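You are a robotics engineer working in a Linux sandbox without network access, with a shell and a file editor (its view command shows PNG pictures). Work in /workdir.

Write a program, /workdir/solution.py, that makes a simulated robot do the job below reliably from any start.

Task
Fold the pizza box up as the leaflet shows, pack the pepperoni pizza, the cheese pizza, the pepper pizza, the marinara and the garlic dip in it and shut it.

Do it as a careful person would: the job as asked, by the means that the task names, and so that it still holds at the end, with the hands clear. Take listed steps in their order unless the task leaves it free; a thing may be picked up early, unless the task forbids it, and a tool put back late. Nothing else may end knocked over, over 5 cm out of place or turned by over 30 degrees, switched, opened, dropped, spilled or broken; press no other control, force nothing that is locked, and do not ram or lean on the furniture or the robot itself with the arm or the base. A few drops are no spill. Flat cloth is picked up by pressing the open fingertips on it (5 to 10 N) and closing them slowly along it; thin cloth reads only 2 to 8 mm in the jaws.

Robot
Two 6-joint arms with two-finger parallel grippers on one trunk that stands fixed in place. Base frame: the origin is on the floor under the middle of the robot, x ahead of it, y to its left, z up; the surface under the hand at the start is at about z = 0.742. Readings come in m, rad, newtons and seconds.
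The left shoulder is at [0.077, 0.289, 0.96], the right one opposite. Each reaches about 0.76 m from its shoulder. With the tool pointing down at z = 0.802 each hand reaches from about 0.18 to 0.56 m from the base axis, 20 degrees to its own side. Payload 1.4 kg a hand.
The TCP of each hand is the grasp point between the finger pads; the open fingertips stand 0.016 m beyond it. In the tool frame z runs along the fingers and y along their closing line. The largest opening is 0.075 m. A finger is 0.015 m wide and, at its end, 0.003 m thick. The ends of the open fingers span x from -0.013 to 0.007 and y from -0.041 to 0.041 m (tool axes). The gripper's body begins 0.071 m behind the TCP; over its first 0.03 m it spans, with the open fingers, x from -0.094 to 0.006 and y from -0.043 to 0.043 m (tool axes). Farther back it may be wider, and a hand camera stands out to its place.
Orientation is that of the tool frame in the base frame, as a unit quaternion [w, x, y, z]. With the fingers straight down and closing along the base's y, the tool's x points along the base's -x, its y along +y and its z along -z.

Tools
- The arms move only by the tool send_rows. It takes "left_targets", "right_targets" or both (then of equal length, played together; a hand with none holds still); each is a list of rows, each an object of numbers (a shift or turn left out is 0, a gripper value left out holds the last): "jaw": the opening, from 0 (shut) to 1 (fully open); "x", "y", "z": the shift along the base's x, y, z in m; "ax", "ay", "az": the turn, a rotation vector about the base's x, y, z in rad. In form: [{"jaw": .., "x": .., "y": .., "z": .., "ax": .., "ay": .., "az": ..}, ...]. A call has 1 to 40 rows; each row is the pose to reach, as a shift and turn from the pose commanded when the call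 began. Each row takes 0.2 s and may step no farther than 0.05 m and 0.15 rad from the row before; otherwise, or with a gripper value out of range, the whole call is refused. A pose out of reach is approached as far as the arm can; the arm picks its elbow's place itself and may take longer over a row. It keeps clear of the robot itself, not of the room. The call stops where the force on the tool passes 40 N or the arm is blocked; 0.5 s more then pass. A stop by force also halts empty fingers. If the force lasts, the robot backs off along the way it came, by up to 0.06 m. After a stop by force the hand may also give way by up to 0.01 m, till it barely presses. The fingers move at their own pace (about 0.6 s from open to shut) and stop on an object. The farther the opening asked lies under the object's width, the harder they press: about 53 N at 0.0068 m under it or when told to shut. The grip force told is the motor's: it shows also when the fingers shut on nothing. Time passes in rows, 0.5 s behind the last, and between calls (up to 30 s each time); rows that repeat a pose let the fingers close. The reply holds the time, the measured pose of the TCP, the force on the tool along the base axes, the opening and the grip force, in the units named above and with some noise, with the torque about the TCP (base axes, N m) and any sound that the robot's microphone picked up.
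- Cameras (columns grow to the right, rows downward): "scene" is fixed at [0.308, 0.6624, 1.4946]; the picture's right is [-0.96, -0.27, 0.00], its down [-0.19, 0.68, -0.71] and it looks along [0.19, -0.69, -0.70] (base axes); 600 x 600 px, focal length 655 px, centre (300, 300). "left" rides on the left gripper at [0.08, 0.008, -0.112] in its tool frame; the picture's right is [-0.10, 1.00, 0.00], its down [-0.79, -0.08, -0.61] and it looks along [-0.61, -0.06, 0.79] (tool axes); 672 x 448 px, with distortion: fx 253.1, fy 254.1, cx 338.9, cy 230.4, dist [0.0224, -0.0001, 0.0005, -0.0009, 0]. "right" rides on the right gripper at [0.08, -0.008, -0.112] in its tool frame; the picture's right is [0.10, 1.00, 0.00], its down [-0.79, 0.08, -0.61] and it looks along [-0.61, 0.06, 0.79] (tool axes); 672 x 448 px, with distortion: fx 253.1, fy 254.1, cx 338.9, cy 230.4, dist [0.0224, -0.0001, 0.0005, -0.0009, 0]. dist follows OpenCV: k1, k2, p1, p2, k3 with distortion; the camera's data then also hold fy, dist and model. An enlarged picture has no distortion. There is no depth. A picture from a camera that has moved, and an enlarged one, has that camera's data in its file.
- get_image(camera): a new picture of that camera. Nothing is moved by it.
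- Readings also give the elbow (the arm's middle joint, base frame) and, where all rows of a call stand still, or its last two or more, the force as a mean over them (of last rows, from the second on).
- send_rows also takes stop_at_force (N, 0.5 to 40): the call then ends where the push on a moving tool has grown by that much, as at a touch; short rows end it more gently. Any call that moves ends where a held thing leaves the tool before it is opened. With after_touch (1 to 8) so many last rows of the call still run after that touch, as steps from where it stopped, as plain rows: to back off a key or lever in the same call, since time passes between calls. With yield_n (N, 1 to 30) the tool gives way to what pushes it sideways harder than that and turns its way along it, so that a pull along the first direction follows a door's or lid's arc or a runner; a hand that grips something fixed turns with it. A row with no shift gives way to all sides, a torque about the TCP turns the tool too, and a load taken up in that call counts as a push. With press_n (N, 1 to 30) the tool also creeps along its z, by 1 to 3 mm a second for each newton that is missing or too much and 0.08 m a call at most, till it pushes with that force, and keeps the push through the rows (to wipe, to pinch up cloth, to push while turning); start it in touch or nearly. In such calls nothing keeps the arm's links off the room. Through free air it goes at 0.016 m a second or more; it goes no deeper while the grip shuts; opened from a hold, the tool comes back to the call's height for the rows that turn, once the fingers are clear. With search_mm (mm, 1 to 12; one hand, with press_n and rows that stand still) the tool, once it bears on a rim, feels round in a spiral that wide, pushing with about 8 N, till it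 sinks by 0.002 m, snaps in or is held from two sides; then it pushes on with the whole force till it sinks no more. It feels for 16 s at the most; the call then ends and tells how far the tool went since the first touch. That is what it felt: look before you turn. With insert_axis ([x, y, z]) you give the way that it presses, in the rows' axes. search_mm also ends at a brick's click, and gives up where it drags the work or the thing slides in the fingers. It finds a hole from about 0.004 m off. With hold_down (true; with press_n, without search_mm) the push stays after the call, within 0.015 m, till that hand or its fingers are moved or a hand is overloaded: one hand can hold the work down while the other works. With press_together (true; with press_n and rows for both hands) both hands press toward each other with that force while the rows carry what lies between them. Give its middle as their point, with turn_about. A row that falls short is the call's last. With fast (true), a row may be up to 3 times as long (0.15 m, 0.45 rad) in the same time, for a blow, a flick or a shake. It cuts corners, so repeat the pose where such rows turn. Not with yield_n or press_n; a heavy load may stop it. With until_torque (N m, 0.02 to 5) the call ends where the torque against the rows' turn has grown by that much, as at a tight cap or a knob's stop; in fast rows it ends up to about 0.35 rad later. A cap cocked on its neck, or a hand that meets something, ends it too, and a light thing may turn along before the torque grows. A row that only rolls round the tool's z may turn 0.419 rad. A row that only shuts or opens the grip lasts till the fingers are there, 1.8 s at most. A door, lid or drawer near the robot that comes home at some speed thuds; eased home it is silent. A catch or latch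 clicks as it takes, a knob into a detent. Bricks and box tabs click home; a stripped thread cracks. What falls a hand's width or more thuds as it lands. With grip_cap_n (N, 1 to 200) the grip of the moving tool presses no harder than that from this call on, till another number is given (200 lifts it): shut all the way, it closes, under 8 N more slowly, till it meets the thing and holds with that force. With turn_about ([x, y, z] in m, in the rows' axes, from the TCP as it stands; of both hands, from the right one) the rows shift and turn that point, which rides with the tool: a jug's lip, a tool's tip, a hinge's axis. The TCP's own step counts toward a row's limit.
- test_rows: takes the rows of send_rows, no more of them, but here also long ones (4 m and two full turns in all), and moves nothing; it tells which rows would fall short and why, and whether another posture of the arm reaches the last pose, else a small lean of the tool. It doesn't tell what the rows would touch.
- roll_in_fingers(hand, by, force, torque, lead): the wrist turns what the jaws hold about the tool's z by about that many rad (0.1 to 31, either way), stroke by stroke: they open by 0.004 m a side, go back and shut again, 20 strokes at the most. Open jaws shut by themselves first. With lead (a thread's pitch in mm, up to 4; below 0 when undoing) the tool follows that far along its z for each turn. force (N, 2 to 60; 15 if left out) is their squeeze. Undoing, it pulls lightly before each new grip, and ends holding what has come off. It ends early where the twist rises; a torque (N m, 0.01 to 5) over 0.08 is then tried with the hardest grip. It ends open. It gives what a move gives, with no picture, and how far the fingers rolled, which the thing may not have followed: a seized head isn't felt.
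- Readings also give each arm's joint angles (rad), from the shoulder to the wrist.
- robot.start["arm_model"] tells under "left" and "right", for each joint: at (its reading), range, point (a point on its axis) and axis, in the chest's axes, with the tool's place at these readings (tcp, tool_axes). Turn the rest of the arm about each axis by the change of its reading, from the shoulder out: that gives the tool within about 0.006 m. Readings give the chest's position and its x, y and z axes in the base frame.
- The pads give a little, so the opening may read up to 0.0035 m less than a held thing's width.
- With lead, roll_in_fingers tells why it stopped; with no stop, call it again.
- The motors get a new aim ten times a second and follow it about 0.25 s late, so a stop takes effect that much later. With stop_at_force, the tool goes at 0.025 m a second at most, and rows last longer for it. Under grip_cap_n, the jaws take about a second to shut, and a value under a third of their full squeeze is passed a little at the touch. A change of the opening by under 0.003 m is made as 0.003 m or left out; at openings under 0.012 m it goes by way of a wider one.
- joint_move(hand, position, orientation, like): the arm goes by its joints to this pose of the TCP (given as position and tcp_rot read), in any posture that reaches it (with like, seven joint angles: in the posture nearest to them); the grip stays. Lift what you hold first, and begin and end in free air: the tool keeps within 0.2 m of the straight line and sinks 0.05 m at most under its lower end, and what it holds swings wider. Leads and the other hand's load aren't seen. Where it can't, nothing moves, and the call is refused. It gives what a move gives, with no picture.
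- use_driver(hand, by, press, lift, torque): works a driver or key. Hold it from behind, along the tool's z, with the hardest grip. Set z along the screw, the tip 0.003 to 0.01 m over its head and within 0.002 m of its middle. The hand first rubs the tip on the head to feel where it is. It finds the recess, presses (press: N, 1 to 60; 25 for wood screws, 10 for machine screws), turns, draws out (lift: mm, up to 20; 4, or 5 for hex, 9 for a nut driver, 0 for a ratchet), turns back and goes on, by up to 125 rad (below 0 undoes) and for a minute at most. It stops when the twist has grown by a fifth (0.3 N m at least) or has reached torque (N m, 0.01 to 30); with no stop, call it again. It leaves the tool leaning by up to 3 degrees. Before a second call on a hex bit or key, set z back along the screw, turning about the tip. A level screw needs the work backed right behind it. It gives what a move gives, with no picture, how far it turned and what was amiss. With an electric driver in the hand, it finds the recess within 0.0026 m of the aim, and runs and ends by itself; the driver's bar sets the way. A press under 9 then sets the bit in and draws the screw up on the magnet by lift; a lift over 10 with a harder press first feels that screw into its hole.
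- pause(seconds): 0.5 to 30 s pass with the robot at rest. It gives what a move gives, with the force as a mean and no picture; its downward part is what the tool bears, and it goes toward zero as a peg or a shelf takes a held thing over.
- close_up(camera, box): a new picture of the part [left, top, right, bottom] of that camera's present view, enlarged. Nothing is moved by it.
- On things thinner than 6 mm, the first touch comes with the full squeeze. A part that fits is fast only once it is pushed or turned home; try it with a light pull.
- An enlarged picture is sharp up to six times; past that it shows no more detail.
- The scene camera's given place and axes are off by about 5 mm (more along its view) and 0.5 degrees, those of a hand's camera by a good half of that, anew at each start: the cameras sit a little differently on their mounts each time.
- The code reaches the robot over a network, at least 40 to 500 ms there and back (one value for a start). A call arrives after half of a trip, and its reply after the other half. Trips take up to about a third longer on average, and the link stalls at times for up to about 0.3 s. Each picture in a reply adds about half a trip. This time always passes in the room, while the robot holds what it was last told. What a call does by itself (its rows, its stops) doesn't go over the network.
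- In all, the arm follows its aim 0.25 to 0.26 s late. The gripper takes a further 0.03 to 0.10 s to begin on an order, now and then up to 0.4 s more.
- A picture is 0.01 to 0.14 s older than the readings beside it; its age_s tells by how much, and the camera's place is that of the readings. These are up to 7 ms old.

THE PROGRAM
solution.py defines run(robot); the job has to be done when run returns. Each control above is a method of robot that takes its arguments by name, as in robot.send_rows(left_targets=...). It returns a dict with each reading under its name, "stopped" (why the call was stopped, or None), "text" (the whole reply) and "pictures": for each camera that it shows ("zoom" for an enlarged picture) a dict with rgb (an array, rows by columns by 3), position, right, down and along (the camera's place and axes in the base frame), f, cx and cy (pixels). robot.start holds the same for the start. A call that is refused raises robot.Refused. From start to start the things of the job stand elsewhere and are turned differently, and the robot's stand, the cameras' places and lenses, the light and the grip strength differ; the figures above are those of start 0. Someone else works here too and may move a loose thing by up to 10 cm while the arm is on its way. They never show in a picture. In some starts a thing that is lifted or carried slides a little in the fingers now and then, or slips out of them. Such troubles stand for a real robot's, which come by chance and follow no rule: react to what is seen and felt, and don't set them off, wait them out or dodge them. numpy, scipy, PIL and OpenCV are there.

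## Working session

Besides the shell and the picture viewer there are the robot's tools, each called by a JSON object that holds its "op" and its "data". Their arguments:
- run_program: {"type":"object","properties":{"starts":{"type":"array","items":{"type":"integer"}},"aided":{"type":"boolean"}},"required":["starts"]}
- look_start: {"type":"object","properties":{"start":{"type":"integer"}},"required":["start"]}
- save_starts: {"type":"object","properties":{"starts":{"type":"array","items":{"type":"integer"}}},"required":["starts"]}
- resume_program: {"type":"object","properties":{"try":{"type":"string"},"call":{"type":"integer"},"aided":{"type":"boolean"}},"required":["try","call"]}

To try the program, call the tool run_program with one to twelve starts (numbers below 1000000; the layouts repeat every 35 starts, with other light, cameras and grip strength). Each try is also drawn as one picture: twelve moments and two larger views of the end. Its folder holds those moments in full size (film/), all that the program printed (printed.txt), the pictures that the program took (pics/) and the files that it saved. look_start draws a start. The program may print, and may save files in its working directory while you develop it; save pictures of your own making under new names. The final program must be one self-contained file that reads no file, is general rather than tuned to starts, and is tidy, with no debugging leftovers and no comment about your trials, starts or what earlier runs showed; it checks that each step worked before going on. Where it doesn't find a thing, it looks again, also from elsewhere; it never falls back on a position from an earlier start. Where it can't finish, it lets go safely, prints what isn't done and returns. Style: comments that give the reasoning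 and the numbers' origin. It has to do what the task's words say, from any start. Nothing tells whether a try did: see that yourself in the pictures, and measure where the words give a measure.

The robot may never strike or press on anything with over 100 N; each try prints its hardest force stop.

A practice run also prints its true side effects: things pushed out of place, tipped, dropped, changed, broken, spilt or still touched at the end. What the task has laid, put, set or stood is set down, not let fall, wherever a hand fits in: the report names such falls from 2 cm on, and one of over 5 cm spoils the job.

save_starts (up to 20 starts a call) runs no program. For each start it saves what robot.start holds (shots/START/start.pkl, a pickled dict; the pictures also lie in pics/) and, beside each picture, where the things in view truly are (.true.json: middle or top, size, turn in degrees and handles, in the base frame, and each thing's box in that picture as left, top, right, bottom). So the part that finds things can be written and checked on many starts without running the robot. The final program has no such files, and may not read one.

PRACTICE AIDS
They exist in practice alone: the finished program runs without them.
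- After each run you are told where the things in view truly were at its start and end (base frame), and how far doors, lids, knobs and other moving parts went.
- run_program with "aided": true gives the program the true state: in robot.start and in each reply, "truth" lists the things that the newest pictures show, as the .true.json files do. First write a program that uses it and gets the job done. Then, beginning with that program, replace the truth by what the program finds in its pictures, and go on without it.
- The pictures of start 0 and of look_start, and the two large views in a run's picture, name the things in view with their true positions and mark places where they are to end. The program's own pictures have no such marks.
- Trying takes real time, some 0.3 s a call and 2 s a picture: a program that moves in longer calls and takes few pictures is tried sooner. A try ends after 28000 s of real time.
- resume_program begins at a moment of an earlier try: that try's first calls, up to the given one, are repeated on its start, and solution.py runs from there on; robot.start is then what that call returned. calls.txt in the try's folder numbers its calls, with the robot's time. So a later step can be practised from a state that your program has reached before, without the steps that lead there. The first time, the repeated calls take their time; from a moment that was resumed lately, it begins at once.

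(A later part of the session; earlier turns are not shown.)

```bash
cd /workdir && cat src/08_motion.py
```

```text
# ---------------------------------------------------------------------------------------------
# Moving. The joints are springs with friction, so the command has to lead the wanted path by
# the friction's dead band, and a push is made by leading it farther still.
# ---------------------------------------------------------------------------------------------

OPEN = 75.0
DOWN = np.diag([-1.0, 1.0, -1.0])    # fingers down, closing along y, camera toward the robot
DEAD_BAND = np.radians([0.26, 0.62, 0.56, 0.37, 0.3, 0.41])    # lag of each joint in free moves
STIFFNESS = np.array([80.0, 80, 80, 10, 10, 10])               # N m per rad
LONGEST_LEAD = np.radians(21)    # a joint that lags by 30 degrees counts as blocked
OTHER = {"left": "right", "right": "left"}
# Spots of the blank where one hand may pin it to the table while the other one works.
ON_BASE = mirrored([(-25, 35), (5, 30), (20, 35), (30, 35), (28, 18)])
ANYWHERE = mirrored([(-150, 70), (-105, 75), (0, 30), (105, 70), (170, 105), (235, 105)])

# One pose on a path: the tool's true pose, the opening, the fingertips' push (N) and twist (N m),
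# whether the jaws squeeze what holds them that far apart, the crease angles that differ by then,
# and the corners of what is carried, in the tool frame.
NO_PUSH = np.zeros(6)
Step = namedtuple("Step", "tool gap push squeeze folds load", defaults=[NO_PUSH, False, {}, np.zeros((0, 3))])


def fingers_at(frame, point, rotation=np.eye(3), gap=0.0, push=(0, 0, 0), **more):
    """The step that has the middle of the fingertips at a point of a frame, turned from straight down."""
    return Step(frame @ pose(point, rotation @ DOWN) @ pose(-TIP), gap, np.r_[frame[:3, :3] @ push, 0, 0, 0], **more)


def leaning(bearing, lean):
    """The turn that swings the fingertips from straight down toward a bearing."""
    return rz(bearing) @ ry(-lean) @ rz(-bearing)


def drawn_back(step, distance):
    return step._replace(tool=step.tool @ pose((0, 0, -distance)), push=NO_PUSH)


def raised(step, height):
    return step._replace(tool=pose((0, 0, height)) @ step.tool, push=NO_PUSH)


def bearing_on(step, point, force):
    """The step with a push and twist that amount to this force at a point of what is held."""
    return step._replace(push=np.r_[force, np.cross(point - apply(step.tool, TIP), force) / 1000])


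def blend(first, last, share):
    return last._replace(tool=between(first.tool, last.tool, share), gap=first.gap + share * (last.gap - first.gap),
                         push=first.push + share * (last.push - first.push))


def rows_between(first, last, speed):
    """How many rows of 0.2 s it takes; a radian counts as 200 mm and a newton as 2 mm."""
    way = max(np.linalg.norm(last.tool[:3, 3] - first.tool[:3, 3]), abs(last.gap - first.gap) / 2,
              200 * np.linalg.norm(rotvec(last.tool[:3, :3] @ first.tool[:3, :3].T)),
              2 * np.linalg.norm(last.push - first.push))
    return max(1, int(np.ceil(way / min(0.2 * speed, 28))))


class Trouble(Exception):
    """A step of the job didn't work."""


class Arm:
    """Turns paths of the true tool into the rows of one hand."""

    def __init__(self, hand, belief):
        self.hand, self.belief, self.chain = hand, belief, belief.chains[hand]
        self.step = Step(belief.tool(hand), belief.gap(hand))
        self.take_over()

    def take_over(self):
        """Go on from where the arm is."""
        self.command = read_pose(self.belief.reading, self.hand)
        self.joints = self.belief.joints(self.hand)
        self.heading = np.zeros(6)    # from -1 to 1: the way that each joint last went
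        self.step = self.step._replace(tool=self.belief.tool(self.hand), push=NO_PUSH)

    def aimed(self):
        """The present step, with the tool where the newest calibration puts it."""
        return self.step._replace(tool=self.belief.tool_at(self.hand, self.joints), folds={})

    def advance(self, step):
        """The pose to command for the next step."""
        joints = self.belief.joints_for(self.hand, step.tool)
        self.heading = np.clip(self.heading + (joints - self.joints) / np.radians(0.15), -1, 1)
        self.joints, self.step = joints, step
        tool, points, axes = self.chain.forward(joints)
        torque = np.cross(axes, apply(tool, TIP) - points) @ step.push[:3] / 1000 + axes @ step.push[3:]
        lead = torque / STIFFNESS
        lead /= max(1, np.abs(lead).max() / LONGEST_LEAD)
        return self.chain.forward(self.chain.within(joints + self.heading * DEAD_BAND + lead))[0]

    def error(self):
        """From the joints to where they should be."""
        return self.joints - self.belief.joints(self.hand)

    def amend(self, share):
        """The robot doesn't tell its command, and changes it where a row falls short: infer it from the error."""
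        self.command = self.chain.forward(self.chain.solve(self.command) - share * self.error())[0]

    def lag(self):
        """From the fingertips to where they should be."""
        return apply(self.step.tool, TIP) - apply(self.belief.tool(self.hand), TIP)

    def push_for(self, shift):
        """The push that bends the arm by this much at the fingertips."""
        tool, points, axes = self.chain.forward(self.joints)
        levers = np.cross(axes, apply(tool, TIP) - points)
        return np.linalg.solve(levers.T / STIFFNESS @ levers / 1000 + 0.5 * np.eye(3), shift)

    def rows(self, steps):
        origin, rows = self.command, []
        for step in steps:
            target = self.advance(step)
            size = max(np.linalg.norm(target[:3, 3] - self.command[:3, 3]) / 49,    # a row's limits
                       np.linalg.norm(rotvec(target[:3, :3] @ self.command[:3, :3].T)) / 0.148)
            self.command = between(self.command, target, 1 / max(size, 1))
            values = np.r_[(self.command[:3, 3] - origin[:3, 3]) / 1000, rotvec(self.command[:3, :3] @ origin[:3, :3].T),
                           0 if step.squeeze else np.clip(step.gap / OPEN, 0, 1)]
            rows.append(dict(zip(("x", "y", "z", "ax", "ay", "az", "jaw"), values.tolist())))
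        return rows


class Planner:
    """Rates the paths of one hand by the room that they leave."""

    # The robot refuses to bring a hand nearer to its trunk than this.
    TRUNK = staticmethod(distance_to([(np.eye(4), block((-200, -450, 0), (168, 450, 868)))]
                                     + [(pose((60, y, 0)), block((-85, -85, 0), (85, 85, 1020))) for y in (300, -300)]))

    def __init__(self, cell, hand, touching=(), other_joints=(None,)):
        self.belief, self.hand, self.chain = cell.belief, hand, cell.belief.chains[hand]
        self.other = distance_to([part for joints in other_joints for part in self.belief.arm_solids(OTHER[hand], joints)])
        self.clutter = distance_to(cell.clutter(any(name in FOOD for name in touching)))
        self.things = cell.tall_things + [(place, solid(FOOD[name].corners)) for name, place in cell.food.items() if name not in touching]
        self.apart = np.array([name not in touching for name in PANELS])
        self.boxes, self.postures = {}, {}

    def joints(self, step):
        key = step.tool.tobytes()
        if key not in self.postures:
            self.postures[key] = self.belief.joints_for(self.hand, step.tool)
        return self.postures[key]

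    def card(self, folds):
        """The distance to the panels and other things that are not to be touched, and the points of the panels' edges."""
        key = tuple((name, np.asarray(value).tobytes()) for name, value in folds.items())
        if key not in self.boxes:
            solids = itertools.compress(zip(self.belief.panels(folds).values(), PANEL_SOLIDS), self.apart)
            self.boxes[key] = distance_to([*solids, *self.things]), self.belief.edges(folds)[self.apart[EDGE_PANEL]]
        return self.boxes[key]

    def cost(self, step, wanted=5.0):
        """0 where there is room on all sides; it grows with the square of what is lacking."""
        joints = self.joints(step)
        local = hand_points(step.gap)
        points = apply(step.tool, local)
        _, _, elbow, wrist, motor, _ = self.chain.forward(joints)[1]
        links = np.r_[np.linspace(elbow, wrist, 6), [motor]]
        robot = min(self.TRUNK(points), self.TRUNK(links) - 45, self.other(points) - 15, self.other(links) - 60)
        to_panels, edges = self.card(step.folds)
        card = min(to_panels(np.r_[points, apply(step.tool, step.load)]), to_panels(links) - 38, distance_to(hand_solids(step.tool, step.gap))(edges))
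        table = points[local[:, 2] < -10, 2].min() - self.belief["box"][2]
        shortfalls = (wanted - card, wanted - table, (15 - robot) / 5, 3 * (2 - robot), (wanted - self.clutter(points)) / 4)
        return np.sum(np.maximum(shortfalls, 0) ** 2)

    def rating(self, dislike, make, wanted, gather):
        """Ever sharper lower bounds of a path's cost: the joints' room comes first, as it is quickly told."""
        steps, room, worst = sum(make(), []), np.inf, 0
        for step in (steps[0], *steps[:0:-1]):
            room = min(room, self.chain.room(self.joints(step)))
            cost = dislike + max(8 - room, 0) ** 2 / 4 if room > 1.5 else np.inf
            yield cost
        for step in steps:
            worst = gather((worst, self.cost(step, wanted)))
            yield cost + worst

    def best(self, options, wanted=5.0, gather=max, limit=np.inf):
        """Of (dislike, function that makes a path's parts), the least sum of dislike and cost, and that function."""
        queue = sorted((dislike, number, make, self.rating(dislike, make, wanted, gather))
                       for number, (dislike, make) in enumerate(options))
        while queue and queue[0][0] < limit:
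            bound, number, make, rating = heapq.heappop(queue)
            higher = next((cost for cost in rating if cost > bound), None)
            if higher is None:
                return bound, make
            heapq.heappush(queue, (higher, number, make, rating))
        return np.inf, None


def just(*parts):
    """The function that makes a path of these parts."""
    return lambda: parts


class Cell:
    """The robot with what it knows of the table."""

    TABLE_GUESS = 742.0    # from the task; the true height is found by the cameras
    TOO_TIGHT = 100.0      # the cost of a path that cuts 5 mm into the card

    def __init__(self, robot):
        self.robot = robot
        self.belief = Belief(robot.start, {hand: Chain(robot.start, hand) for hand in HANDS})
        self.belief.state[self.belief.part["box"][:3]] = 380, 0, self.TABLE_GUESS    # the middle of the arms' reach
        self.arms = {hand: Arm(hand, self.belief) for hand in HANDS}
        self.scene = View("scene", robot.start["pictures"]["scene"])
        self.clicks, self.last_moved = 0, None
        self.lane = None    # the blank's first pose: the strip of table along it is known to be clear
        self.tall_things = []
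        self.loose, self.packed = {}, {}    # where food last lay outside the box, and where it lies in the box's frame

    def clutter(self, among_food):
        """Beside the lane lie other things, none taller than the box's walls."""
        sides = ((165, -5 if among_food else 30), (-655, 50))
        return [(self.lane, block((-300, y, -50), (500, y + 500, height))) for y, height in sides]

    @property
    def food(self):
        return {**self.loose, **{name: self.belief.box @ place for name, place in self.packed.items()}}

    def put_food(self, name, place):
        inside = inverse(self.belief.box) @ place
        if np.all(np.abs(inside[:3, 3]) < (HALF_X, HALF_Y, 30)):
            self.packed[name] = inside
        else:
            self.loose[name] = place
            self.packed.pop(name, None)

    def call(self, control, **arguments):
        reply = self.belief.reading = getattr(self.robot, control)(**arguments)
        self.clicks += " ".join(re.findall(r"heard:.*", reply["text"])).count("click")
        return reply

    def move(self, hand, steps, speed=120, rest=0, **options):
        """Take a hand through a list of steps at about this speed (mm/s), then rest so many rows."""
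        arm, fine, self.last_moved = self.arms[hand], [], hand
        for first, last in zip([arm.aimed(), *steps], steps):
            count = rows_between(first, last, speed)
            fine += [blend(first, last, (row + 1) / count) for row in range(count)]
        fine += fine[-1:] * rest
        if min(arm.chain.room(self.belief.joints_for(hand, step.tool)) for step in fine) < -3:
            raise Trouble(f"a path is out of the {hand} arm's reach")
        while fine:
            rows = arm.rows(fine[:40])
            reply = self.call("send_rows", **{hand + "_targets": rows}, **options)
            done = len(rows)
            if reply["stopped"]:
                arm.take_over()
                row = re.search(r"row (\d+)", reply["stopped"])
                # Card that turns between the jaws lets them close, which the robot takes for a loss.
                if not (row and "left the tool" in reply["stopped"]):
                    raise Trouble(reply["stopped"])
                done = max(1, int(row[1]))
            elif f"row {done}:" in reply["text"]:
                arm.amend(1)
            fine = fine[done:]

    def settle(self, hand, steps, speed=60):
        """Go to each of these steps in free air as exactly as the joints' friction allows."""
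        arm = self.arms[hand]
        for step in steps:
            self.move(hand, [step], speed, rest=1)
            for _ in range(4):
                askew = rotvec(step.tool[:3, :3] @ self.belief.tool(hand)[:3, :3].T)
                if np.linalg.norm(arm.lag()) < 2.5 and np.linalg.norm(askew) < np.radians(0.7):
                    break
                arm.amend(0.6)
                self.move(hand, [step], rest=1)

    def work(self, hand, steps, stride=6, most=12, **options):
        """Go through steps against an unknown resistance, adding the push that the lag calls for."""
        arm, extra = self.arms[hand], np.zeros(6)
        for first, last in zip([arm.aimed(), *steps], steps):
            count = int(np.ceil(np.linalg.norm(last.tool[:3, 3] - first.tool[:3, 3]) / stride + 0.1))
            for row in range(count):
                step = blend(first, last, (row + 1) / count)
                for _ in range(3):
                    self.move(hand, [step._replace(push=step.push + extra)], speed=50, **options)
                    extra[:3] += 0.7 * arm.push_for(arm.lag())
                    extra *= most / max(np.linalg.norm(extra), most)
                    if np.linalg.norm(arm.lag()) < 4:
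                        break
            show(self,hand,f'work {arm.step.push[:3]}')    # DEV

    def go(self, hand, goal):
        """Take a hand through free air, along its joints, leaning the arm back as far as is needed."""
        arm, belief = self.arms[hand], self.belief
        first, last = arm.chain.within(arm.joints, 0.03, 27), belief.joints_for(hand, goal.tool)

        def way(lift, spread):
            swerve = np.radians([-spread, -lift, 0, 0, 0, 0])
            corners = [first, first + swerve * (0, 1, 1, 1, 1, 1), (first + last) / 2 + swerve,
                       last + swerve * (0, 1, 1, 1, 1, 1), last]
            path = [joints for a, b in zip(corners, corners[1:])
                    for joints in np.linspace(a, b, 1 + int(np.ceil(np.linalg.norm((b - a) * (2, 2, 2, 1, 1, 1)) / 0.1)))[1:]]
            return [[goal._replace(tool=belief.tool_at(hand, joints), folds={}) for joints in path[:-1]] + [goal]]

        options = [(0.1 * (lift + spread), partial(way, lift, spread)) for lift in (0, 6, 12, 20, 30, 42) for spread in (0, 20)]
        _, make = Planner(self, hand).best(options, wanted=15, gather=sum)
        if make is None:
            raise Trouble(f"the {hand} arm finds no way")
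        self.move(hand, make()[0][::-3][::-1], rest=1)
        arm.amend(1 if np.abs(arm.error()).max() > np.radians(1) else 0.3)

    def parking(self, hand):
        side = 1 if hand == "left" else -1
        return fingers_at(np.eye(4), (330, side * 380, self.TABLE_GUESS + 170), ry(-15), gap=40)

    def lift_off(self, hand):
        step = self.arms[hand].aimed()
        self.move(hand, [raised(step, 0), raised(step, 65)], speed=70)

    def park(self, hand):
        step, goal = self.arms[hand].aimed(), self.parking(hand)
        if step.push.any():    # it holds the box for the other hand, which came last and goes first
            self.park(OTHER[hand])
            self.lift_off(hand)
        if np.linalg.norm(step.tool[:3, 3] - goal.tool[:3, 3]) > 40:
            self.go(hand, goal)

    def let_go(self):
        """After trouble: ease off, open up and back away, the holding hand last."""
        for hand in sorted(HANDS, key=lambda hand: hand != self.last_moved):
            self.arms[hand].take_over()
            step = self.arms[hand].aimed()
            if apply(step.tool, TIP)[2] < self.belief["box"][2] + 120:
                step = step._replace(gap=min(self.belief.gap(hand) + 25 * step.squeeze, OPEN), squeeze=False)
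                with contextlib.suppress(Trouble):
                    self.move(hand, [step, drawn_back(step, 60)], speed=50)

    def hold_path(self, spot, bearing, lean, heading, work):
        """Shut fingers pin this spot of the box to the table, while the other hand takes the steps of its work."""
        step = fingers_at(self.belief.box, spot, rz(bearing) @ ry(-lean) @ rz(heading), push=(0, 0, -20))
        height = apply(self.belief.box, spot)[2] + CARD / 2 - apply(step.tool, hand_points(0))[:, 2].min()
        step = step._replace(tool=raised(step, height).tool)
        return [raised(step, 65)], [raised(step, 0), step], [step._replace(folds=other.folds) for other in work]

    def choose_hold(self, hand, spots, parts, limit):
        """The cost and the best way to pin the box down, clear of the other hand's path."""
        belief, work = self.belief, [step for part in parts for step in part[::-4]]
        frames = panel_poses(belief.angles)
        level = [name for name, frame in frames.items()
                 if np.abs(apply(frame, [(x, y, 0) for x, y in PANELS[name][3]])[:, 2]).max() < 6]
        spots = [apply(frames[name], (*spot, 0)) for spot in spots for name in level if outside(name, np.array(spot)) < 0]
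        options = [(lean / 20, partial(self.hold_path, spot, bearing, lean, heading, work)) for spot, bearing, lean, heading
                   in itertools.product(spots, range(-150, 151, 30), (15, 30, 45, 58), range(-180, 180, 45))]
        planner = Planner(self, hand, level, [belief.joints_for(OTHER[hand], step.tool) for step in work])
        return planner.best(options, 10, limit=limit)

    def choose(self, options, touching=(), hands=HANDS, held=(), limit=TOO_TIGHT):
        """The cost, hand and path that are best, the other hand being parked or holding the box down.

        The options are in one list for both hands or in a list for each.
        """
        best = np.inf, None, None, None
        for hand in hands:
            parked = self.belief.joints_for(OTHER[hand], self.parking(OTHER[hand]).tool)
            cost, make = Planner(self, hand, touching, [parked]).best(options[hand] if hand in options else options, limit=limit)
            more, hold = self.choose_hold(OTHER[hand], held, make(), limit - cost) if held and make else (0, None)
            if cost + more < limit:
                limit, best = cost + more, (cost + more, hand, make, hold)
        return best

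    def reach_for(self, options, touching=(), hands=HANDS, held=()):
        """Go to the start of the best path and look. Gives the hand and the function that makes the path."""
        unmoved = False
        for _ in range(4):
            cost, hand, make, hold = self.choose(options, touching, hands, held)
            if make is None:
                raise Trouble("no arm can get there")
            note('chose',hand,f'{cost:.1f}',make.func.__name__,brief(make.args[1:]),hold and hold.args[0])    # DEV
            place, other = self.belief["box"][:2], OTHER[hand]
            self.park(hand if hold else other)
            there = not hold or self.arrive(other, hold()[0][0], place, unmoved)
            if hold and there:
                self.move(other, hold()[1], speed=50)
            if there and self.arrive(hand, make()[0][0], place, unmoved):
                return hand, make
            self.belief.box_may_slide(8)
            self.inspect(hand)
            unmoved = np.linalg.norm(self.belief["box"][:2] - place) < 8
        raise Trouble("the box doesn't stay in its place")

    def arrive(self, hand, step, place, if_unseen):
        """Go to a step near the box, and tell whether the box is still in its place."""
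        self.go(hand, step)
        self.belief.box_may_slide(2)
        if not self.belief.see_box(self.picture(hand), 0.6):
            return if_unseen
        return np.linalg.norm(self.belief["box"][:2] - place) < 8

    def check_pinch(self, hand):
        if not 1 < self.belief.gap(hand) < 9:
            raise Trouble(f"the {hand} hand has missed the card")

    def wait(self, seconds):
        while seconds > 0:
            self.call("pause", seconds=float(np.clip(seconds, 0.5, 30)))
            seconds -= 30

    def picture(self, camera):
        return View(camera, self.robot.get_image(camera=camera)["pictures"][camera])

    def close_up(self, point, radius):
        """The scene camera's enlarged picture of a ball round a point."""
        scene = self.scene
        local = apply(inverse(scene.stated), point)
        half = min(scene.focal[0] * radius / local[2], scene.size[0] / 2)
        middle = np.clip(scene.project(local), half, scene.size - half)
        box = [int(value) for value in (*(middle - half), *(middle + half))]
        return View("scene", self.robot.close_up(camera="scene", box=box)["pictures"]["zoom"])

    def view_of(self, hand, point, distance, heading):
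        """A hand camera's picture of a point, from as steeply above as the arm allows."""
        # The point is to show in the half of the picture that the gripper leaves free.
        camera, sight, options = (80, 0, -112), ry(-24)[:, 2], []
        for twist, bearing, lean in itertools.product(range(-90, 91, 30), range(-180, 180, 45), (5, 18, 32, 48)):
            rotation = leaning(bearing, lean) @ rz(twist) @ DOWN
            step = Step(pose(point - rotation @ (distance * sight + camera), rotation), OPEN)
            options.append((6 * np.arccos(-rotation[2] @ sight) + abs(twist - heading) / 20, just([step])))
        _, make = Planner(self, hand).best(options, wanted=20)
        if make is None:
            raise Trouble(f"the {hand} hand finds no place to look from")
        self.go(hand, make()[0][0])
        return self.picture(hand)

    def inspect(self, hand):
        """Look at the box from one place after another, till all its creases are known."""
        belief = self.belief
        self.park(OTHER[hand])
        for _ in range(2):
            seen = False
            for heading in (90, 0, -60, 40):
                points = belief.edges({})
                view = self.view_of(hand, (points.min(0) + points.max(0)) / 2, 290, heading)
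                seen |= belief.see_box(view) or not seen and find_box(belief, view)
                if seen and not belief.vague():
                    break
            if seen:
                return
            self.park(hand)
            find_box(belief, self.picture("scene"))
        raise Trouble("the box isn't to be found")

    def tip(self, hand, finger=0):
        """Where a fingertip is in the box's frame."""
        tip = TIP + (0, finger * self.belief.gap(hand) / 2, 0)
        return apply(inverse(self.belief.box) @ self.belief.tool(hand), tip)
```

```bash
cd /workdir && cat src/06_belief.py src/07_find.py | grep -v '^$' | sed -n 1,345p
```

```text
# ---------------------------------------------------------------------------------------------
# One Kalman filter for the box's pose, its crease angles, and the errors of arms and cameras.
# The box itself is the calibration target: every picture of it also tells where that hand is.
# ---------------------------------------------------------------------------------------------
def small_motion(values):
    """The pose for a shift (mm) and a rotation vector (degrees)."""
    return pose(values[:3], turn(np.radians(values[3:])))
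def twists(frame):
    """(velocity at the origin, spin) for a mm along, and a degree about, each axis of a frame."""
    axes = frame[:3, :3].T
    return np.r_[np.c_[axes, np.zeros((3, 3))], hinge_twists(frame[:3, 3], axes)]
def hinge_twists(points, axes):
    return np.radians(np.c_[np.cross(points, axes), axes])
class Belief:
    # Standard deviations (mm, degrees) before anything has been seen, after the robot's data.
    # "play" is what the model leaves out; it is drawn anew for each picture.
    ARM_SPREAD = {"joints": [1.2, 1.2, 1.2, 3, 2, 2], "foot": [8, 4, 3, 0.8, 0.8, 0.1],
                  "mount": [3, 3, 3, 0.3, 0.3, 0.3], "play": [0.5, 0.5, 0.5, 0.2, 0.2, 0.2]}
    # Creases in a row are sought together, over these angles.
    ROWS = [("front", "top", "inner"), ("back", "lid")]
    RANGES = {"front": range(0, 97, 6), "top": (3, 35, 82), "inner": range(0, 131, 8),
              "back": range(0, 91, 6), "lid": range(-9, 100, 3)}
    WRIST_SAG = 0.0075    # degrees that the wrist's hinge gives per mm of the hand's overhang
    def __init__(self, start, chains):
        self.chains, self.reading = chains, start
        self.locked = set()    # the creases that the front wall's tabs hold fast
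        spread = {"box": [15, 15, 8, 0.01, 0.01, 3], "scene": [5, 5, 10, 0.5, 0.5, 0.5]}
        spread.update({name: [0.01] for name in CREASES})
        spread.update({(hand, name): values for hand in HANDS for name, values in self.ARM_SPREAD.items()})
        ends = np.cumsum([len(values) for values in spread.values()])
        self.part = {name: np.arange(end - len(values), end) for (name, values), end in zip(spread.items(), ends)}
        self.state = np.zeros(ends[-1])
        self.covariance = np.diag(np.concatenate(list(spread.values())) ** 2.0)
    def __getitem__(self, name):
        values = self.state[self.part[name]]
        return values if len(values) > 1 else values[0]
    def spread(self, name):
        return np.sqrt(self.covariance[self.part[name], self.part[name]]).squeeze()
    def loosen(self, name, spread):
        self.covariance[self.part[name], self.part[name]] += np.square(spread)
    def assume(self, name, value, spread):
        """Forget what was known about a part of the state."""
        self.state[self.part[name]] = value
        self.covariance[self.part[name]] = self.covariance[:, self.part[name]] = 0
        self.loosen(name, spread)
    def vague(self):
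        return [name for name in CREASES if self.spread(name) > 8]
    def box_may_slide(self, distance):
        self.loosen("box", [distance, distance, 0, 0, 0, distance / 2])
    @property
    def box(self):
        return small_motion(self["box"])
    def put_box(self, place):
        self.state[self.part["box"][[0, 1, 5]]] = *place[:2, 3], yaw_of(place)
    @property
    def angles(self):
        return {name: self[name] for name in CREASES}
    def panel(self, name, changes):
        """A panel's pose, were some crease angles or the box's pose different."""
        if name == "base":
            return changes["box"] if "box" in changes else self.box
        return self.panel(PANELS[name][0], changes) @ hinged(name, changes[name] if name in changes else self[name])
    def panels(self, changes):
        box = changes.get("box", self.box)
        return {name: box @ frame for name, frame in panel_poses({**self.angles, **changes}).items()}
    def edges(self, changes):
        """The points of the blank's edges, were some crease angles or the box's pose different."""
        frames = np.array(list(self.panels(changes).values()))[EDGE_PANEL]
        return np.einsum("nij,nj->ni", frames[:, :3, :3], EDGE_POINT) + frames[:, :3, 3]
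    def joints(self, hand):
        return self.chains[hand].solve(read_pose(self.reading, hand))    # finer than their own readings
    def gap(self, hand):
        return 1000 * self.reading[hand + "_finger_gap"]
    def offsets(self, hand, joints):
        """By how much the joints truly stand beyond their readings."""
        offsets = self[hand, "joints"]
        offsets[3] += self.WRIST_SAG * (74 + 56 * np.sin(joints[4])) * np.sin(joints[1:4].sum())
        return np.radians(offsets)
    def foot(self, hand):
        """The motion that takes an arm's base from its stated pose to its true one."""
        point = self.chains[hand].points[0]
        return pose(point) @ small_motion(self[hand, "foot"]) @ pose(-point)
    def tool_at(self, hand, joints):
        """The tool's true pose at these joint readings."""
        return self.foot(hand) @ self.chains[hand].forward(joints + self.offsets(hand, joints))[0]
    def joints_for(self, hand, tool):
        joints = self.chains[hand].solve(inverse(self.foot(hand)) @ tool)
        return joints - self.offsets(hand, joints - self.offsets(hand, joints))
    def tool(self, hand):
        return self.tool_at(hand, self.joints(hand))
    def camera(self, view):
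        """The true pose of a view's camera, and its twist for each entry of the state."""
        slopes, hand = np.zeros((len(self.state), 6)), view.camera
        if hand == "scene":
            slopes[self.part["scene"]] = twists(view.stated)
            return view.stated @ small_motion(self["scene"]), slopes
        tool = self.tool(hand) @ small_motion(self[hand, "play"])
        camera = tool @ self.mount(view)
        _, points, axes = self.chains[hand].forward(self.joints(hand))
        for name, rows in (("joints", hinge_twists(points, axes)), ("foot", twists(pose(points[0]))),
                           ("mount", twists(camera)), ("play", twists(tool))):
            slopes[self.part[hand, name]] = rows
        return camera, slopes
    def mount(self, view):
        return inverse(read_pose(self.reading, view.camera)) @ view.stated @ small_motion(self[view.camera, "mount"])
    def measure(self, slopes, errors, spread):
        gain = self.covariance @ slopes.T @ np.linalg.inv(slopes @ self.covariance @ slopes.T
                                                          + spread ** 2 * np.eye(len(errors)))
        self.state = self.state + gain @ errors
        self.covariance = self.covariance - gain @ slopes @ self.covariance
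    def see_fingertips(self, view):
        """Find a hand camera's mount from its own fingertips. Tells whether they were seen."""
        apex = self.gap(view.camera) / 2 + 1.7    # half a fingertip's thickness outside the gap
        tips = apply(inverse(self.mount(view)), [(6, apex, 15.5), (6, -apex, 15.5)])
        expected = view.project(tips)
        seen = [view.fingertip(pixel) for pixel in expected]
        if any(pixel is None for pixel in seen):
            return False
        slopes, errors = np.zeros((4, len(self.state))), (seen - expected).ravel()
        slopes[:, self.part[view.camera, "mount"]] = np.transpose(
            [(view.project(apply(small_motion(-0.1 * step), tips)) - expected).ravel() / 0.1 for step in np.eye(6)])
        if errors @ np.linalg.solve(slopes @ self.covariance @ slopes.T + 0.25 * np.eye(4), errors) > 20:
            return False
        self.measure(slopes, errors, 0.5)
        return True
    def arm_solids(self, hand, joints=None):
        joints = self.joints(hand) if joints is None else joints
        links = link_solids(*self.chains[hand].forward(joints)[1:])
        return hand_solids(self.tool_at(hand, joints), self.gap(hand)) + links
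    def robot_solids(self, camera):
        """The parts of the robot that may hide things from a camera."""
        solids = [(np.eye(4), block((-200, -400, 745), (145, 400, 865)))]
        for hand in HANDS:
            solids += hand_solids(self.tool(hand), self.gap(hand), False) if hand == camera else self.arm_solids(hand)
        return solids
    def box_solids(self):
        return list(zip(self.panels({}).values(), PANEL_SOLIDS))
    def outline(self, view, index, solids=None):
        """These points of the cut edges as a view should show them; with solids, only the visible ones."""
        camera, slopes = self.camera(view)
        eye, to_camera = camera[:3, 3], inverse(camera)
        frames = np.array(list(self.panels({}).values()))
        frame = frames[EDGE_PANEL[index]]
        points = np.einsum("nij,nj->ni", frame[:, :3, :3], EDGE_POINT[index]) + frame[:, :3, 3]
        outward = np.einsum("nij,nj->ni", frame[:, :3, :3], EDGE_NORMAL[index])
        facing = np.sum(unit(eye - points) * frame[:, :3, 2], 1)
        face = frame[:, :3, 2] * np.sign(facing)[:, None]
        points = points + face * CARD / 2    # the rim of the face that is turned to the camera
        local = apply(to_camera, points)
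        pixels = view.project(local)
        along = view.project(apply(to_camera, points + np.cross(face, outward))) - pixels
        normals = unit(along[:, ::-1] * [-1, 1])
        # Where the brown cut face shows, the edge is strong. Where it doesn't, card before card has no edge.
        cut = np.sum((view.project(apply(to_camera, points - face * CARD)) - pixels) * normals, 1) * ~EDGE_CREASED[index]
        keep = np.ones(len(index), bool)
        if solids is not None:
            creased, slot = EDGE_CREASED[index], EDGE_PANEL[index] == 0
            keep = (local[:, 2] > 25) & view.within(pixels) & ~(slot & (self["top"] > 60))
            # Outer faces that look sideways are as dark as the table.
            keep &= np.where(facing < 0, (face[:, 2] > 0.5) | (cut > 1.2), ~creased)
            ends = points + 0.3 * face + 0.3 * outward
            for blocker, planes in solids:
                keep[keep] = ~hides(blocker, planes, eye, ends[keep], 3)
            bare = (cut < 0.5) & ~slot    # the table shows through the base's slots
            ends[bare] = 2 * (points + 3 * outward)[bare] - eye
            for blocker, planes in zip(frames, PANEL_SOLIDS):
                keep[keep] = ~hides(blocker, planes, eye, ends[keep], 0)
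        return Outline(index[keep], points[keep], local[keep], pixels[keep], normals[keep], cut[keep] > 1.2,
                       np.minimum(np.linalg.norm(along[keep], axis=1), 1), camera, slopes, frames)
    def edge_slopes(self, view, line):
        """Pixels that each edge point moves across its edge, per unit of each entry of the state."""
        gradient = np.transpose([np.sum((view.project(line.local + 0.1 * step) - line.pixels) * line.normals, 1) / 0.1
                                 for step in np.eye(3)]) @ line.camera[:3, :3].T
        wrench = np.c_[gradient, np.cross(line.points, gradient)]
        slopes = -wrench @ line.slopes.T
        slopes[:, self.part["box"]] = wrench @ twists(pose(self["box"][:3])).T
        for number, (name, (_, point, axis, _)) in enumerate(PANELS.items()):
            if name != "base":
                frame = line.frames[number]
                twist = hinge_twists(apply(frame, [(*point, 0)]), [frame[:3, :3] @ (*axis, 0)])
                slopes[:, self.part[name]] = wrench @ twist.T * CARRIES[number, EDGE_PANEL[line.index]][:, None]
        return slopes
    def support(self, view, line, blur=1.5):
        """For each edge point, from 0 to 1, how well the picture bears it out."""
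        across, found = view.nearest(line.pixels, line.normals, line.strong, 2 * blur + 4)
        return found * np.exp(-0.5 * (across / blur) ** 2)
    def evidence(self, view, line, blur=1.5):
        """Edges that are seen count for a pose, those that are missing count against it."""
        return np.sum(line.weights * (self.support(view, line, blur) - 0.3))
    def sweep(self, view, names, solids):
        """Try creases at all angles, with a mild liking for the expected ones, and keep the best."""
        entries = np.concatenate([self.part[name] for name in names])
        expected, spread = self.state[entries], np.array([self.spread(name) for name in names])
        edges, scores = np.flatnonzero(carried_edges(*names)), {}
        for angles in itertools.product(*(self.RANGES.get(name, range(-39, 150, 3)) for name in names)):
            self.state[entries] = angles
            scores[angles] = (self.evidence(view, self.outline(view, edges, solids), 3)
                              - 3 * np.log1p(0.5 * np.sum(((angles - expected) / spread) ** 2)))
        self.state[entries] = max(scores, key=scores.get)
    def refine(self, view, edges, prior, stiffness, solids):
        """Draw the state onto the picture's edges, by Gauss-Newton steps that trust ever less."""
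        for round_, blur in enumerate((8, 5, 3, 2, 1.5, 1.2, 1.2)):
            line = self.outline(view, edges, solids) if round_ in (0, 3, 5) else self.outline(view, line.index)
            across, found = view.nearest(line.pixels, line.normals, line.strong, 2.5 * blur + 4)
            # Neighbouring points err together, so each counts as if it were 1.5 px off at least.
            weights = line.weights * found / (1 + (across / blur) ** 2) ** 2 / max(blur, 1.5) ** 2
            slopes = self.edge_slopes(view, line)
            information = stiffness + slopes.T @ (slopes * weights[:, None])
            self.state = self.state + np.linalg.solve(
                information, slopes.T @ (weights * across) - stiffness @ (self.state - prior))
        change = self.state - prior
        score = self.evidence(view, self.outline(view, edges, solids)) - 0.5 * change @ stiffness @ change
        return score, self.state, information
    def fit(self, view, solids):
        """Fit the parts of the box whose shape is known, then seek each vague crease by itself.
        A crease stays vague unless its own edges are plainly seen.
        """
        for hand in HANDS:
            self.assume((hand, "play"), 0, self.ARM_SPREAD["play"])
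        prior, stiffness = self.state.copy(), np.linalg.inv(self.covariance)
        vague = self.vague()
        edges = np.flatnonzero(~carried_edges(*vague))
        line = self.outline(view, edges, solids)
        # Edges only draw from nearby, so start from the most promising of many random states too.
        draws = np.random.default_rng(0).standard_normal((600, len(prior))) @ np.linalg.cholesky(self.covariance).T
        for name in vague:
            draws[:, self.part[name]] = 0
        some = slice(None, None, 1 + len(line.index) // 120)
        shifts = draws @ self.edge_slopes(view, line)[some].T
        across, found = view.nearest(line.pixels[some] + shifts[..., None] * line.normals[some], line.normals[some],
                                     line.strong[some], 12)
        promise = (found * np.exp(-0.5 * (across / 5) ** 2)) @ line.weights[some]
        results = []
        for self.state in [prior, *(prior + draws[np.argsort(-promise)[:3]])]:
            results.append(self.refine(view, edges, prior, stiffness, solids))
        _, self.state, information = max(results, key=lambda result: result[0])
        for name in list(vague):
            row = [other for other in self.row_of(name) if other in vague]
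            others = [other for other in vague if other not in row]
            if row[:1] != [name] or any(carries(other, name) for other in others):
                continue
            before = self.state.copy()
            self.sweep(view, row, solids)
            _, _, sharper = self.refine(view, np.flatnonzero(carried_edges(name) | ~carried_edges(*others)), prior, stiffness, solids)
            line = self.outline(view, np.flatnonzero(carried_edges(name)), solids)
            borne = np.bincount(EDGE_PANEL[line.index], line.weights * (self.support(view, line) - 0.45), len(PANELS))
            plain = [other for other, best in zip(PANELS, np.maximum(borne, CARRIES @ borne)) if other in row and best > 2]
            if name in plain:
                vague, information = [other for other in vague if other not in plain], sharper
            else:
                self.state = before
        spreads = {name: self.spread(name) for name in vague}
        self.covariance = np.linalg.inv(information)
        self.covariance = (self.covariance + self.covariance.T) / 2
        for name, spread in spreads.items():
            self.assume(name, prior[self.part[name]], spread)
    def row_of(self, name):
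        return next((row for row in self.ROWS if name in row), (name,))
    def see_box(self, view, least=0.75):
        """Take a picture in if the box can be made to fit it, and tell whether it could.
        The crease of a panel whose edges are missing is doubted and sought anew; failing that,
        the box's place is doubted.
        """
        state, covariance, vague = self.state, self.covariance, self.vague()
        solids, fits = self.robot_solids(view.camera), []
        for slide, share in ((0, least), (12, 0.8)):
            doubted = set()
            for _ in range(3):
                self.state, self.covariance = state.copy(), covariance.copy()
                self.box_may_slide(slide)
                for name in set(CREASES) - self.locked:    # bent creases creep a little
                    self.loosen(name, 10 if name in doubted else 0.7 * (abs(self[name]) > 4))
                self.fit(view, solids)
                line = self.outline(view, np.flatnonzero(~carried_edges(*set(vague) & set(self.vague()))), solids)
                due, seen = (np.bincount(EDGE_PANEL[line.index], weights, len(PANELS))
                             for weights in (line.weights, line.weights * self.support(view, line)))
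                self.share=seen.sum()/max(due.sum(),1);self.doubted=sorted(doubted);tell_fit(self,view)    # DEV
                if seen.sum() > max(share * due.sum(), 15):
                    fits.append((seen.sum() - 0.3 * due.sum() - 2 * len(doubted), self.state, self.covariance))
                lacking = np.maximum(0.5 * due - seen, CARRIES @ (0.5 * due - seen))
                missing = {other for name, lack in zip(CREASES, lacking[1:]) if lack > 2 for other in self.row_of(name)}
                if missing <= doubted | self.locked:
                    break
                doubted |= missing
            if fits:
                break
        _, self.state, self.covariance = max(fits, key=lambda fit: fit[0], default=(0, state, covariance))
        return bool(fits)
Outline = namedtuple("Outline", "index points local pixels normals strong weights camera slopes frames")
# ---------------------------------------------------------------------------------------------
# Finding things on the table, in pictures redrawn as seen from above.
# ---------------------------------------------------------------------------------------------
def from_above(belief, view, xs, ys, height):
    """A view's colours over a level grid (rows along x), and where the robot doesn't hide them."""
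    camera, _ = belief.camera(view)
    points = np.stack([*np.meshgrid(xs, ys, indexing="ij"), np.full((len(xs), len(ys)), height)], -1)
    local = apply(inverse(camera), points)
    pixels = view.project(local).astype(np.float32)
    coarse = points[::3, ::3]
    hidden = np.zeros(coarse.shape[:2], np.uint8)
    for frame, planes in belief.robot_solids(view.camera):
        hidden |= hides(frame, planes, camera[:3, 3], coarse.reshape(-1, 3), 3).reshape(hidden.shape)
    hidden = np.repeat(np.repeat(hidden, 3, 0), 3, 1)[:len(xs), :len(ys)]
    colours = cv2.remap(view.rgb, pixels, None, cv2.INTER_LINEAR).astype(np.float32)
    return colours, view.within(pixels) & (local[..., 2] > 25) & (hidden == 0)
def find_box(belief, view):
    """Seek the box wherever the arms could work on it, and tell whether it was found.
    It is tried where its shape, as the camera would see it, best matches what is white.
    """
    step, height = 3.0, belief["box"][2]
    xs, ys = np.arange(-70, 930, step), np.arange(-750, 550, step)
    colours, seen = from_above(belief, view, xs, ys, height)
    green = colours[..., 1] - (colours[..., 0] + colours[..., 2]) / 2
    table = seen & (green > 0.06 * colours[..., 1]) & (colours[..., 1] >= colours[..., 0])
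    level = np.median(colours[table].min(1)) if table.any() else 120
    white = seen & ~table & (colours.min(2) > level) & (colours.min(2) > 0.75 * colours.max(2))
    evidence = np.float32(white) - np.float32(seen & ~white) * np.where(table, 1, 0.3).astype(np.float32)
    eye = belief.camera(view)[0][:3, 3] - belief["box"][:3]
    origin, places = np.array([90, 115]), []
    for yaw in range(-60, 61, 3):
        shape = np.zeros((215, 210), np.uint8)
        for name, frame in panel_poses(belief.angles).items():
            corners = apply(frame, [(x, y, 0) for x, y in PANELS[name][3]]) @ rz(yaw).T
            corners = (eye + (corners - eye) * eye[2] / (eye[2] - corners[:, 2:]))[:, :2] / step + origin
            cv2.fillConvexPoly(shape, np.int32(corners[:, ::-1].round()), 1)
        # Card inside the outline and none in a band of 2 cm round it.
        template = 2 * np.float32(shape) - cv2.dilate(shape, np.ones((15, 15)))
        _, score, _, (column, row) = cv2.minMaxLoc(cv2.matchTemplate(evidence, template, cv2.TM_CCORR))
        places.append((score, xs[row + origin[0]], ys[column + origin[1]], yaw))
    state, covariance, tried = belief.state, belief.covariance, []
    for _, *place in sorted(places, reverse=True):
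        if len(tried) < 3 and all(np.abs(np.subtract(place, other) * (1, 1, 2)).max() > 12 for other in tried):
            tried.append(place)
            belief.state, belief.covariance = state.copy(), covariance.copy()
            belief.state[belief.part["box"][[0, 1, 5]]] = place
            belief.box_may_slide(10)
            if belief.see_box(view, 0.7):
                return True
    belief.state, belief.covariance = state, covariance
    return False
```

```bash
cd /workdir && sed -n 1,95p src/09_fold.py | grep -v '^$'; cat tools/off.py tools/all.py
```

```text
# ---------------------------------------------------------------------------------------------
# Moving the box about by a side wall. The wrists bend little, so each part of the job needs the
# box at its own distance.
# ---------------------------------------------------------------------------------------------
Grip = namedtuple("Grip", "along radius slant flip depth skew")
def pinch_step(belief, name, grip, folds, skew=0.0, spare=0.0):
    """The hand on a panel, with the creases at these angles.
    The fingers cross the panel's edge at (along, radius) of its crease's frame and reach that
    depth over it, slanted in its plane from square to the crease. With a skew the panel stands
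    across the jaws: its edge on the outer pad, and the inner fingertip on its face.
    """
    frame = (belief.panel(name, folds) @ crease_frame(name, grip.along)
             @ pose((0, grip.radius, -CARD / 2), rx(skew - 90) @ ry(grip.slant)))
    gap = grip.depth * cos(grip.slant) * np.tan(np.radians(skew)) + CARD / cos(skew)
    return fingers_at(frame, (0, -gap / 2, -grip.depth), rz(grip.flip), min(gap + spare, OPEN),
                      squeeze=not spare, folds=folds)
def spaced(first, last, spacing=15):
    return np.linspace(first, last, 2 + int(abs(last - first) / spacing))
def carry_path(belief, wall, grip, stages):
    """Hold the box by a wall and take it through these poses and crease angles."""
    around = pinch_step(belief, wall, grip, {}, spare=20)
    held = [pinch_step(belief, wall, grip, stage) for stage in [{}, *stages]]
    free = pinch_step(belief, wall, grip, stages[-1], spare=20)
    return [drawn_back(around, grip.depth + 20), around], held, [free, drawn_back(free, grip.depth + 20)]
def take_wall(cell, options):
    """Pinch a side wall. Gives the hand and the rest of the best of these carrying paths."""
    hand, make = cell.reach_for(options, touching=HANDS)
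    near, held, leave = make()
    cell.move(hand, near, speed=60)
    cell.move(hand, held[:1], rest=4, grip_cap_n=50)
    cell.check_pinch(hand)
    return hand, held[1:], leave
def slide_path(belief, wall, grip, goal):
    return carry_path(belief, wall, grip, [{"box": between(belief.box, goal, share)} for share in (0.5, 1)])
def slide_options(belief, goal):
    """The hand grips toward the back, where the middle of the box's weight lies."""
    return [(abs(along - 40) / 30 + abs(slant) / 15, partial(slide_path, belief, wall, Grip(s * along, WALL, slant, flip, 23, 0), goal))
            for (wall, s), along, slant, flip in itertools.product(zip(HANDS, (1, -1)), (0, -35, 35), (0, -15, 15, -30, 30), (0, 180))
            if belief[wall] > 60]
def slide_box(cell, goal):
    hand, held, leave = take_wall(cell, slide_options(cell.belief, goal))
    cell.move(hand, held, speed=80)
    cell.work(hand, held[-1:], most=4)
    cell.move(hand, leave, speed=80)
    cell.belief.put_box(goal)
    cell.belief.box_may_slide(6)
    cell.inspect(hand)
def in_lane(cell, x, yaw=None, left=0):
    """A pose of the box on its first line or to the left of it, with its middle this far ahead of the robot."""
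    place = cell.lane @ pose(((x - cell.lane[0, 3]) / cell.lane[0, 0], left, 0))
    return pose((*place[:2, 3], cell.belief["box"][2]), place[:3, :3] if yaw is None else rz(yaw))
def make_room(cell, places, rate, leeway=40):
    """Slide the box to the place that a task rates best. The first is preferred, and so is staying within its leeway."""
    belief, here = cell.belief, cell.belief.box
    least, best = np.inf, here
    for place in [here, *places]:
        cost = 10 * np.linalg.norm(place[:2, 3] - places[0][:2, 3]) / leeway + 10 * (place is not here)
        if cost < least:
            belief.put_box(place)
            cost += rate(limit=min(least - cost, cell.TOO_TIGHT))[0]
            belief.put_box(here)
        if cost < least and place is not here:
            cost += cell.choose(slide_options(belief, place), HANDS)[0]
        if cost < least:
            least, best = cost, place
    if best is not here:
        slide_box(cell, best)
def approach(cell, distance, leeway, *task, **more):
    """Bring the box to about this distance, or to wherever a task has room, and reach for it."""
    places = [in_lane(cell, distance + share * leeway) for share in (0, -0.5, 0.5, -1, 1, 1.5)]
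    make_room(cell, places, partial(cell.choose, *task, **more), leeway)
    return cell.reach_for(*task, **more)
exec(open('/workdir/tools/load.py').read())
import json,copy
def show(*a,**k): pass
_d=open('/workdir/src/dev.py').read();exec(_d[_d.index('def brief'):_d.index('def guarded')]);_sh=str
def snap(*a,**k): pass
class Fake:
    """Ideal kinematics, no physics."""
    class Refused(Exception): pass
    def __init__(s,n):
        s.start=pickle.load(open(f'/workdir/shots/{n}/start.pkl','rb'));s.r={k:v for k,v in s.start.items() if k!='pictures'};s.r['stopped']=None;s.r['text']='';s.t=0
    def send_rows(s,**k):
        s.r=dict(s.r)
        for h in HANDS:
            rows=k.get(h+'_targets')
            if rows:
                s.t+=.2*len(rows)+.5
                P=read_pose(s.r,h);w=rows[-1]
                s.r[h+'_position']=list(P[:3,3]/1000+[w['x'],w['y'],w['z']])
                x,y,z,q=Rotation.from_matrix(turn([w['ax'],w['ay'],w['az']])@P[:3,:3]).as_quat();s.r[h+'_tcp_rot']=[q,x,y,z]
                s.r[h+'_finger_gap']=max(w['jaw']*.075,.0025 if k.get('grip_cap_n') else .008)
        return s.r
    def pause(s,seconds): s.t+=seconds;return s.r
def true_things(n):
    T={}
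    for c in('scene','left','right'):
        for x in json.load(open(f'/workdir/shots/{n}/pics/000_{c}.true.json'))['things']: T[x['name']]=x
    return T
def fake(n,x=None,**angles):
    cell=Cell(Fake(n));b=cell.belief;t=true_things(n)['pizza box']
    b.state[b.part['box']]=[*np.array(t['centre'])*1000,0,0,t['yaw']+90]
    cell.lane=b.box
    if x is not None: b.state[b.part['box'][:3]]=apply(b.box,((x-b['box'][0])/b.box[0,0],0,0))
    for k,v in angles.items(): b.state[b.part[k.replace('_',' ')]]=v
    cell.look=lambda *a:1.0
    return cell
from scipy.spatial import HalfspaceIntersection
from scipy.optimize import linprog
_V={}
def verts(pl):
    k=pl.tobytes()
    if k not in _V:
        r=linprog([0,0,0,-1],A_ub=np.c_[pl[:,:3],np.ones(len(pl))],b_ub=-pl[:,3],bounds=[(None,None)]*4)
        _V[k]=HalfspaceIntersection(pl,r.x[:3]).intersections
    return _V[k]
def draw(cell,steps={},folds={},zoom=0.55,centre=(380,-50,850),views=('top','side'),size=400):
    """steps: hand -> Step"""
    b=cell.belief;S=[]
    for h,col in(('left',(60,160,60)),('right',(200,90,60))):
        st=steps.get(h) or cell.arms[h].aimed();folds={**folds,**st.folds}
        S+=[(f,p,col) for f,p in hand_solids(st.tool,st.gap)+link_solids(*b.chains[h].forward(b.joints_for(h,st.tool))[1:])]
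    S+=[(b.box@f,p,(200,200,200)) for f,p in zip(panel_poses({**b.angles,**folds}).values(),PANEL_SOLIDS)]
    S+=[(np.eye(4),block((0,-400,745),(145,400,865)),(90,90,90))]
    out=[]
    for v in views:
        R={'top':np.array([[1,0,0],[0,-1,0],[0,0,1.]]),'side':np.array([[1,0,0],[0,0,-1],[0,-1,0.]])@b.box[:3,:3].T,'front':np.array([[0,-1,0],[0,0,-1],[-1,0,0.]])@b.box[:3,:3].T}[v]
        im=np.full((size,size,3),255,np.uint8)
        P=[((apply(f,verts(p))-centre)@R.T*zoom+size/2,c) for f,p,c in S]
        for q,c in sorted(P,key=lambda e:e[0][:,2].mean()):
            h=cv2.convexHull(np.int32(q[:,:2]*4));o=im.copy();cv2.fillConvexPoly(o,h,c,cv2.LINE_AA,2);im=cv2.addWeighted(o,.5,im,.5,0);cv2.polylines(im,[h],True,(0,0,0),1,cv2.LINE_AA,2)
        out.append(im)
    return np.vstack(out)
def mark(*a): pass
def resumed(f='/workdir/m.pkl'):
    start,x,P,arms,d,_=pickle.load(open(f,'rb'))
    r=Fake(0);r.start=start;r.r={k:v for k,v in start.items() if k!='pictures'};r.r['stopped']=None
    cell=Cell(r);cell.__dict__.update(d);b=cell.belief;b.state,b.covariance=x,P;b.locked=d.get('_locked',set())
    for h,a in cell.arms.items():
        a.command,a.joints,a.heading,s=arms[h];a.step=Step(*s);a.step=a.step._replace(push=np.r_[a.step.push,0,0,0][:6])
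        r.r[h+'_position']=list(a.command[:3,3]/1000);x_,y,z,q=Rotation.from_matrix(a.command[:3,:3]).as_quat();r.r[h+'_tcp_rot']=[q,x_,y,z]
    b.reading=r.r;cell.look=lambda *a:1.0
    return cell
def why(P,steps):
    out=[]
    for s in steps:
        j=P.belief.joints_for(P.hand,s.tool);pts=apply(s.tool,hand_points(s.gap));_,_,e,w,m,_=P.chain.forward(j)[1];L=np.r_[np.linspace(e,w,6),[m]]
        tp,ed=P.card(s.folds);lim=np.degrees(np.minimum(j-P.chain.limits[:,0],P.chain.limits[:,1]-j));lim[2]=(np.degrees(j[2])-14)/3
        out.append((lim.min(),lim.argmin()+1,min(P.TRUNK(pts),P.TRUNK(L)-45),min(P.other(pts)-15,P.other(L)-60),min(tp(pts),distance_to(hand_solids(s.tool,s.gap))(ed)),P.clutter(pts)))
    o=np.array(out);k=o.argmin(0)
    return f'room {o[k[0],0]:.0f}(J{o[k[0],1]:.0f}@{k[0]}) '+' '.join(f'{n} {o[k[i],i]:.0f}@{k[i]}' for i,n in((2,'trunk'),(3,'other'),(4,'card'),(5,'clutter')))+f' /{len(steps)}'
_choose=Cell.choose
def _choose2(self,options,touching=(),hands=HANDS,held=False,limit=100):
    r=c,h,m,hold=_choose(self,options,touching,hands,held,limit)
    if m:
        if VERB: print('  >',why(Planner(self,h,touching,[self.belief.joints_for(OTHER[h],self.parking(OTHER[h]).tool)]),[s for p in m() for s in p]),f'cost {c:.0f}')
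        self.chosen=h,m
        if VERB and hold:
            w=hold.args[-1];self.hold=hold()[1][1]
            print('  hold',brief(hold.args[:4]),why(Planner(self,OTHER[h],[n for n in PANELS if n=='base' or abs(self.belief[n])<7],[self.belief.joints_for(h,s.tool) for s in w]),sum(hold(),[])))
    elif VERB:
        for h in hands:
            P=Planner(self,h,touching,[self.belief.joints_for(OTHER[h],self.parking(OTHER[h]).tool)])
            O=options[h] if h in options else options
            R=sorted(((-min(P.chain.room(self.belief.joints_for(h,s.tool)) for p in m() for s in p),i) for i,(d,m) in enumerate(O)))
            for _,i in R[:3]: m=O[i][1];print('  no:',h,brief(m.args[1:]),why(P,[s for p in m() for s in p]))
    return r
Cell.choose=_choose2;VERB=True
def film(cell,hand,steps,k=5,**kw):
    cv2.imwrite('/workdir/v/m.png',np.hstack([draw(cell,{hand:steps[i]},**kw) for i in np.linspace(0,len(steps)-1,k).round().astype(int)]))
Arm.lag=lambda s:np.zeros(3)

Belief.see_box=lambda s,v,*a:(s.covariance.__imul__(0.01),True)[1]
Belief.see_fingertips=lambda s,v:True
Cell.picture=lambda s,c:None
Cell.check_pinch=lambda s,h:None
Cell.settle=lambda s,h,steps,speed=60:s.move(h,steps,speed)
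Arm.amend=lambda s,k:None

def with_food(c,n):
    for k,t in true_things(n).items():
        if k in FOOD: c.put_food(k,pose(np.array(t['centre'])*1000-(0,0,t['size'][2]*500),rz(t['yaw'])))
    survey_food(c)
def note_food(*a): return set(FOOD)
def fit_food(b,v,n,g): return 0,g
def check_held(*a): pass
Cell.close_up=lambda *a:print('CLOSE UP')
import os;os.environ['OPENBLAS_NUM_THREADS']='1'
# all.py first last layouts... : the jobs offline, with ideal results
import sys,time
exec(open('/workdir/tools/off.py').read());VERB=False
_mv=Cell.move
def _move(s,h,steps,*a,**k):
    _mv(s,h,steps,*a,**k)
    if steps[-1].push[2]<-22 and steps[-1].gap==0: s.clicks+=2
    if steps[-1].squeeze and 'inner' in steps[-1].folds: s.belief.reading[h+'_finger_gap']=.009
Cell.move=_move
_rf=Cell.reach_for
def _rf2(s,*a,**k):
    global VERB
    c,h,m,hold=s.choose(*a,**k)
    if c>float(os.environ.get('C',999)): print('  ',h,m and brief(m.args[1:4]),s.belief['box'][[0,1,5]].round(),end='');VERB=True;s.choose(*a,**k);VERB=False
    return _rf(s,*a,**k)
if 'C' in os.environ: Cell.reach_for=_rf2
for n in map(int,sys.argv[1:]):
    out=[];t=time.time()
    def note(*a):
        if a[0]=='chose': out.append(f"{a[3].split('_')[0]}:{a[1][0]}{float(a[2]):.0f}"+(a[4][a[4].rindex('('):].split()[0]+')' if 'slide' in a[3] else ''))
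        elif a[0][:3]=='JOB': out.append('='+a[0].split()[-1]+' |')
        else: out.append(' '.join(brief(x) for x in a))
    c=fake(n);c.belief.covariance*=.01;p=c.belief['box'][[0,1,5]].round()
    try:
        for j in jobs(c):
            if 'pack' not in j.text: insist(c,j)
    except Trouble as e: out.append(f'FAIL {e}')
    'C' in os.environ or print(n,p,' '.join(out),f'{time.time()-t:.0f}s',flush=True)
```

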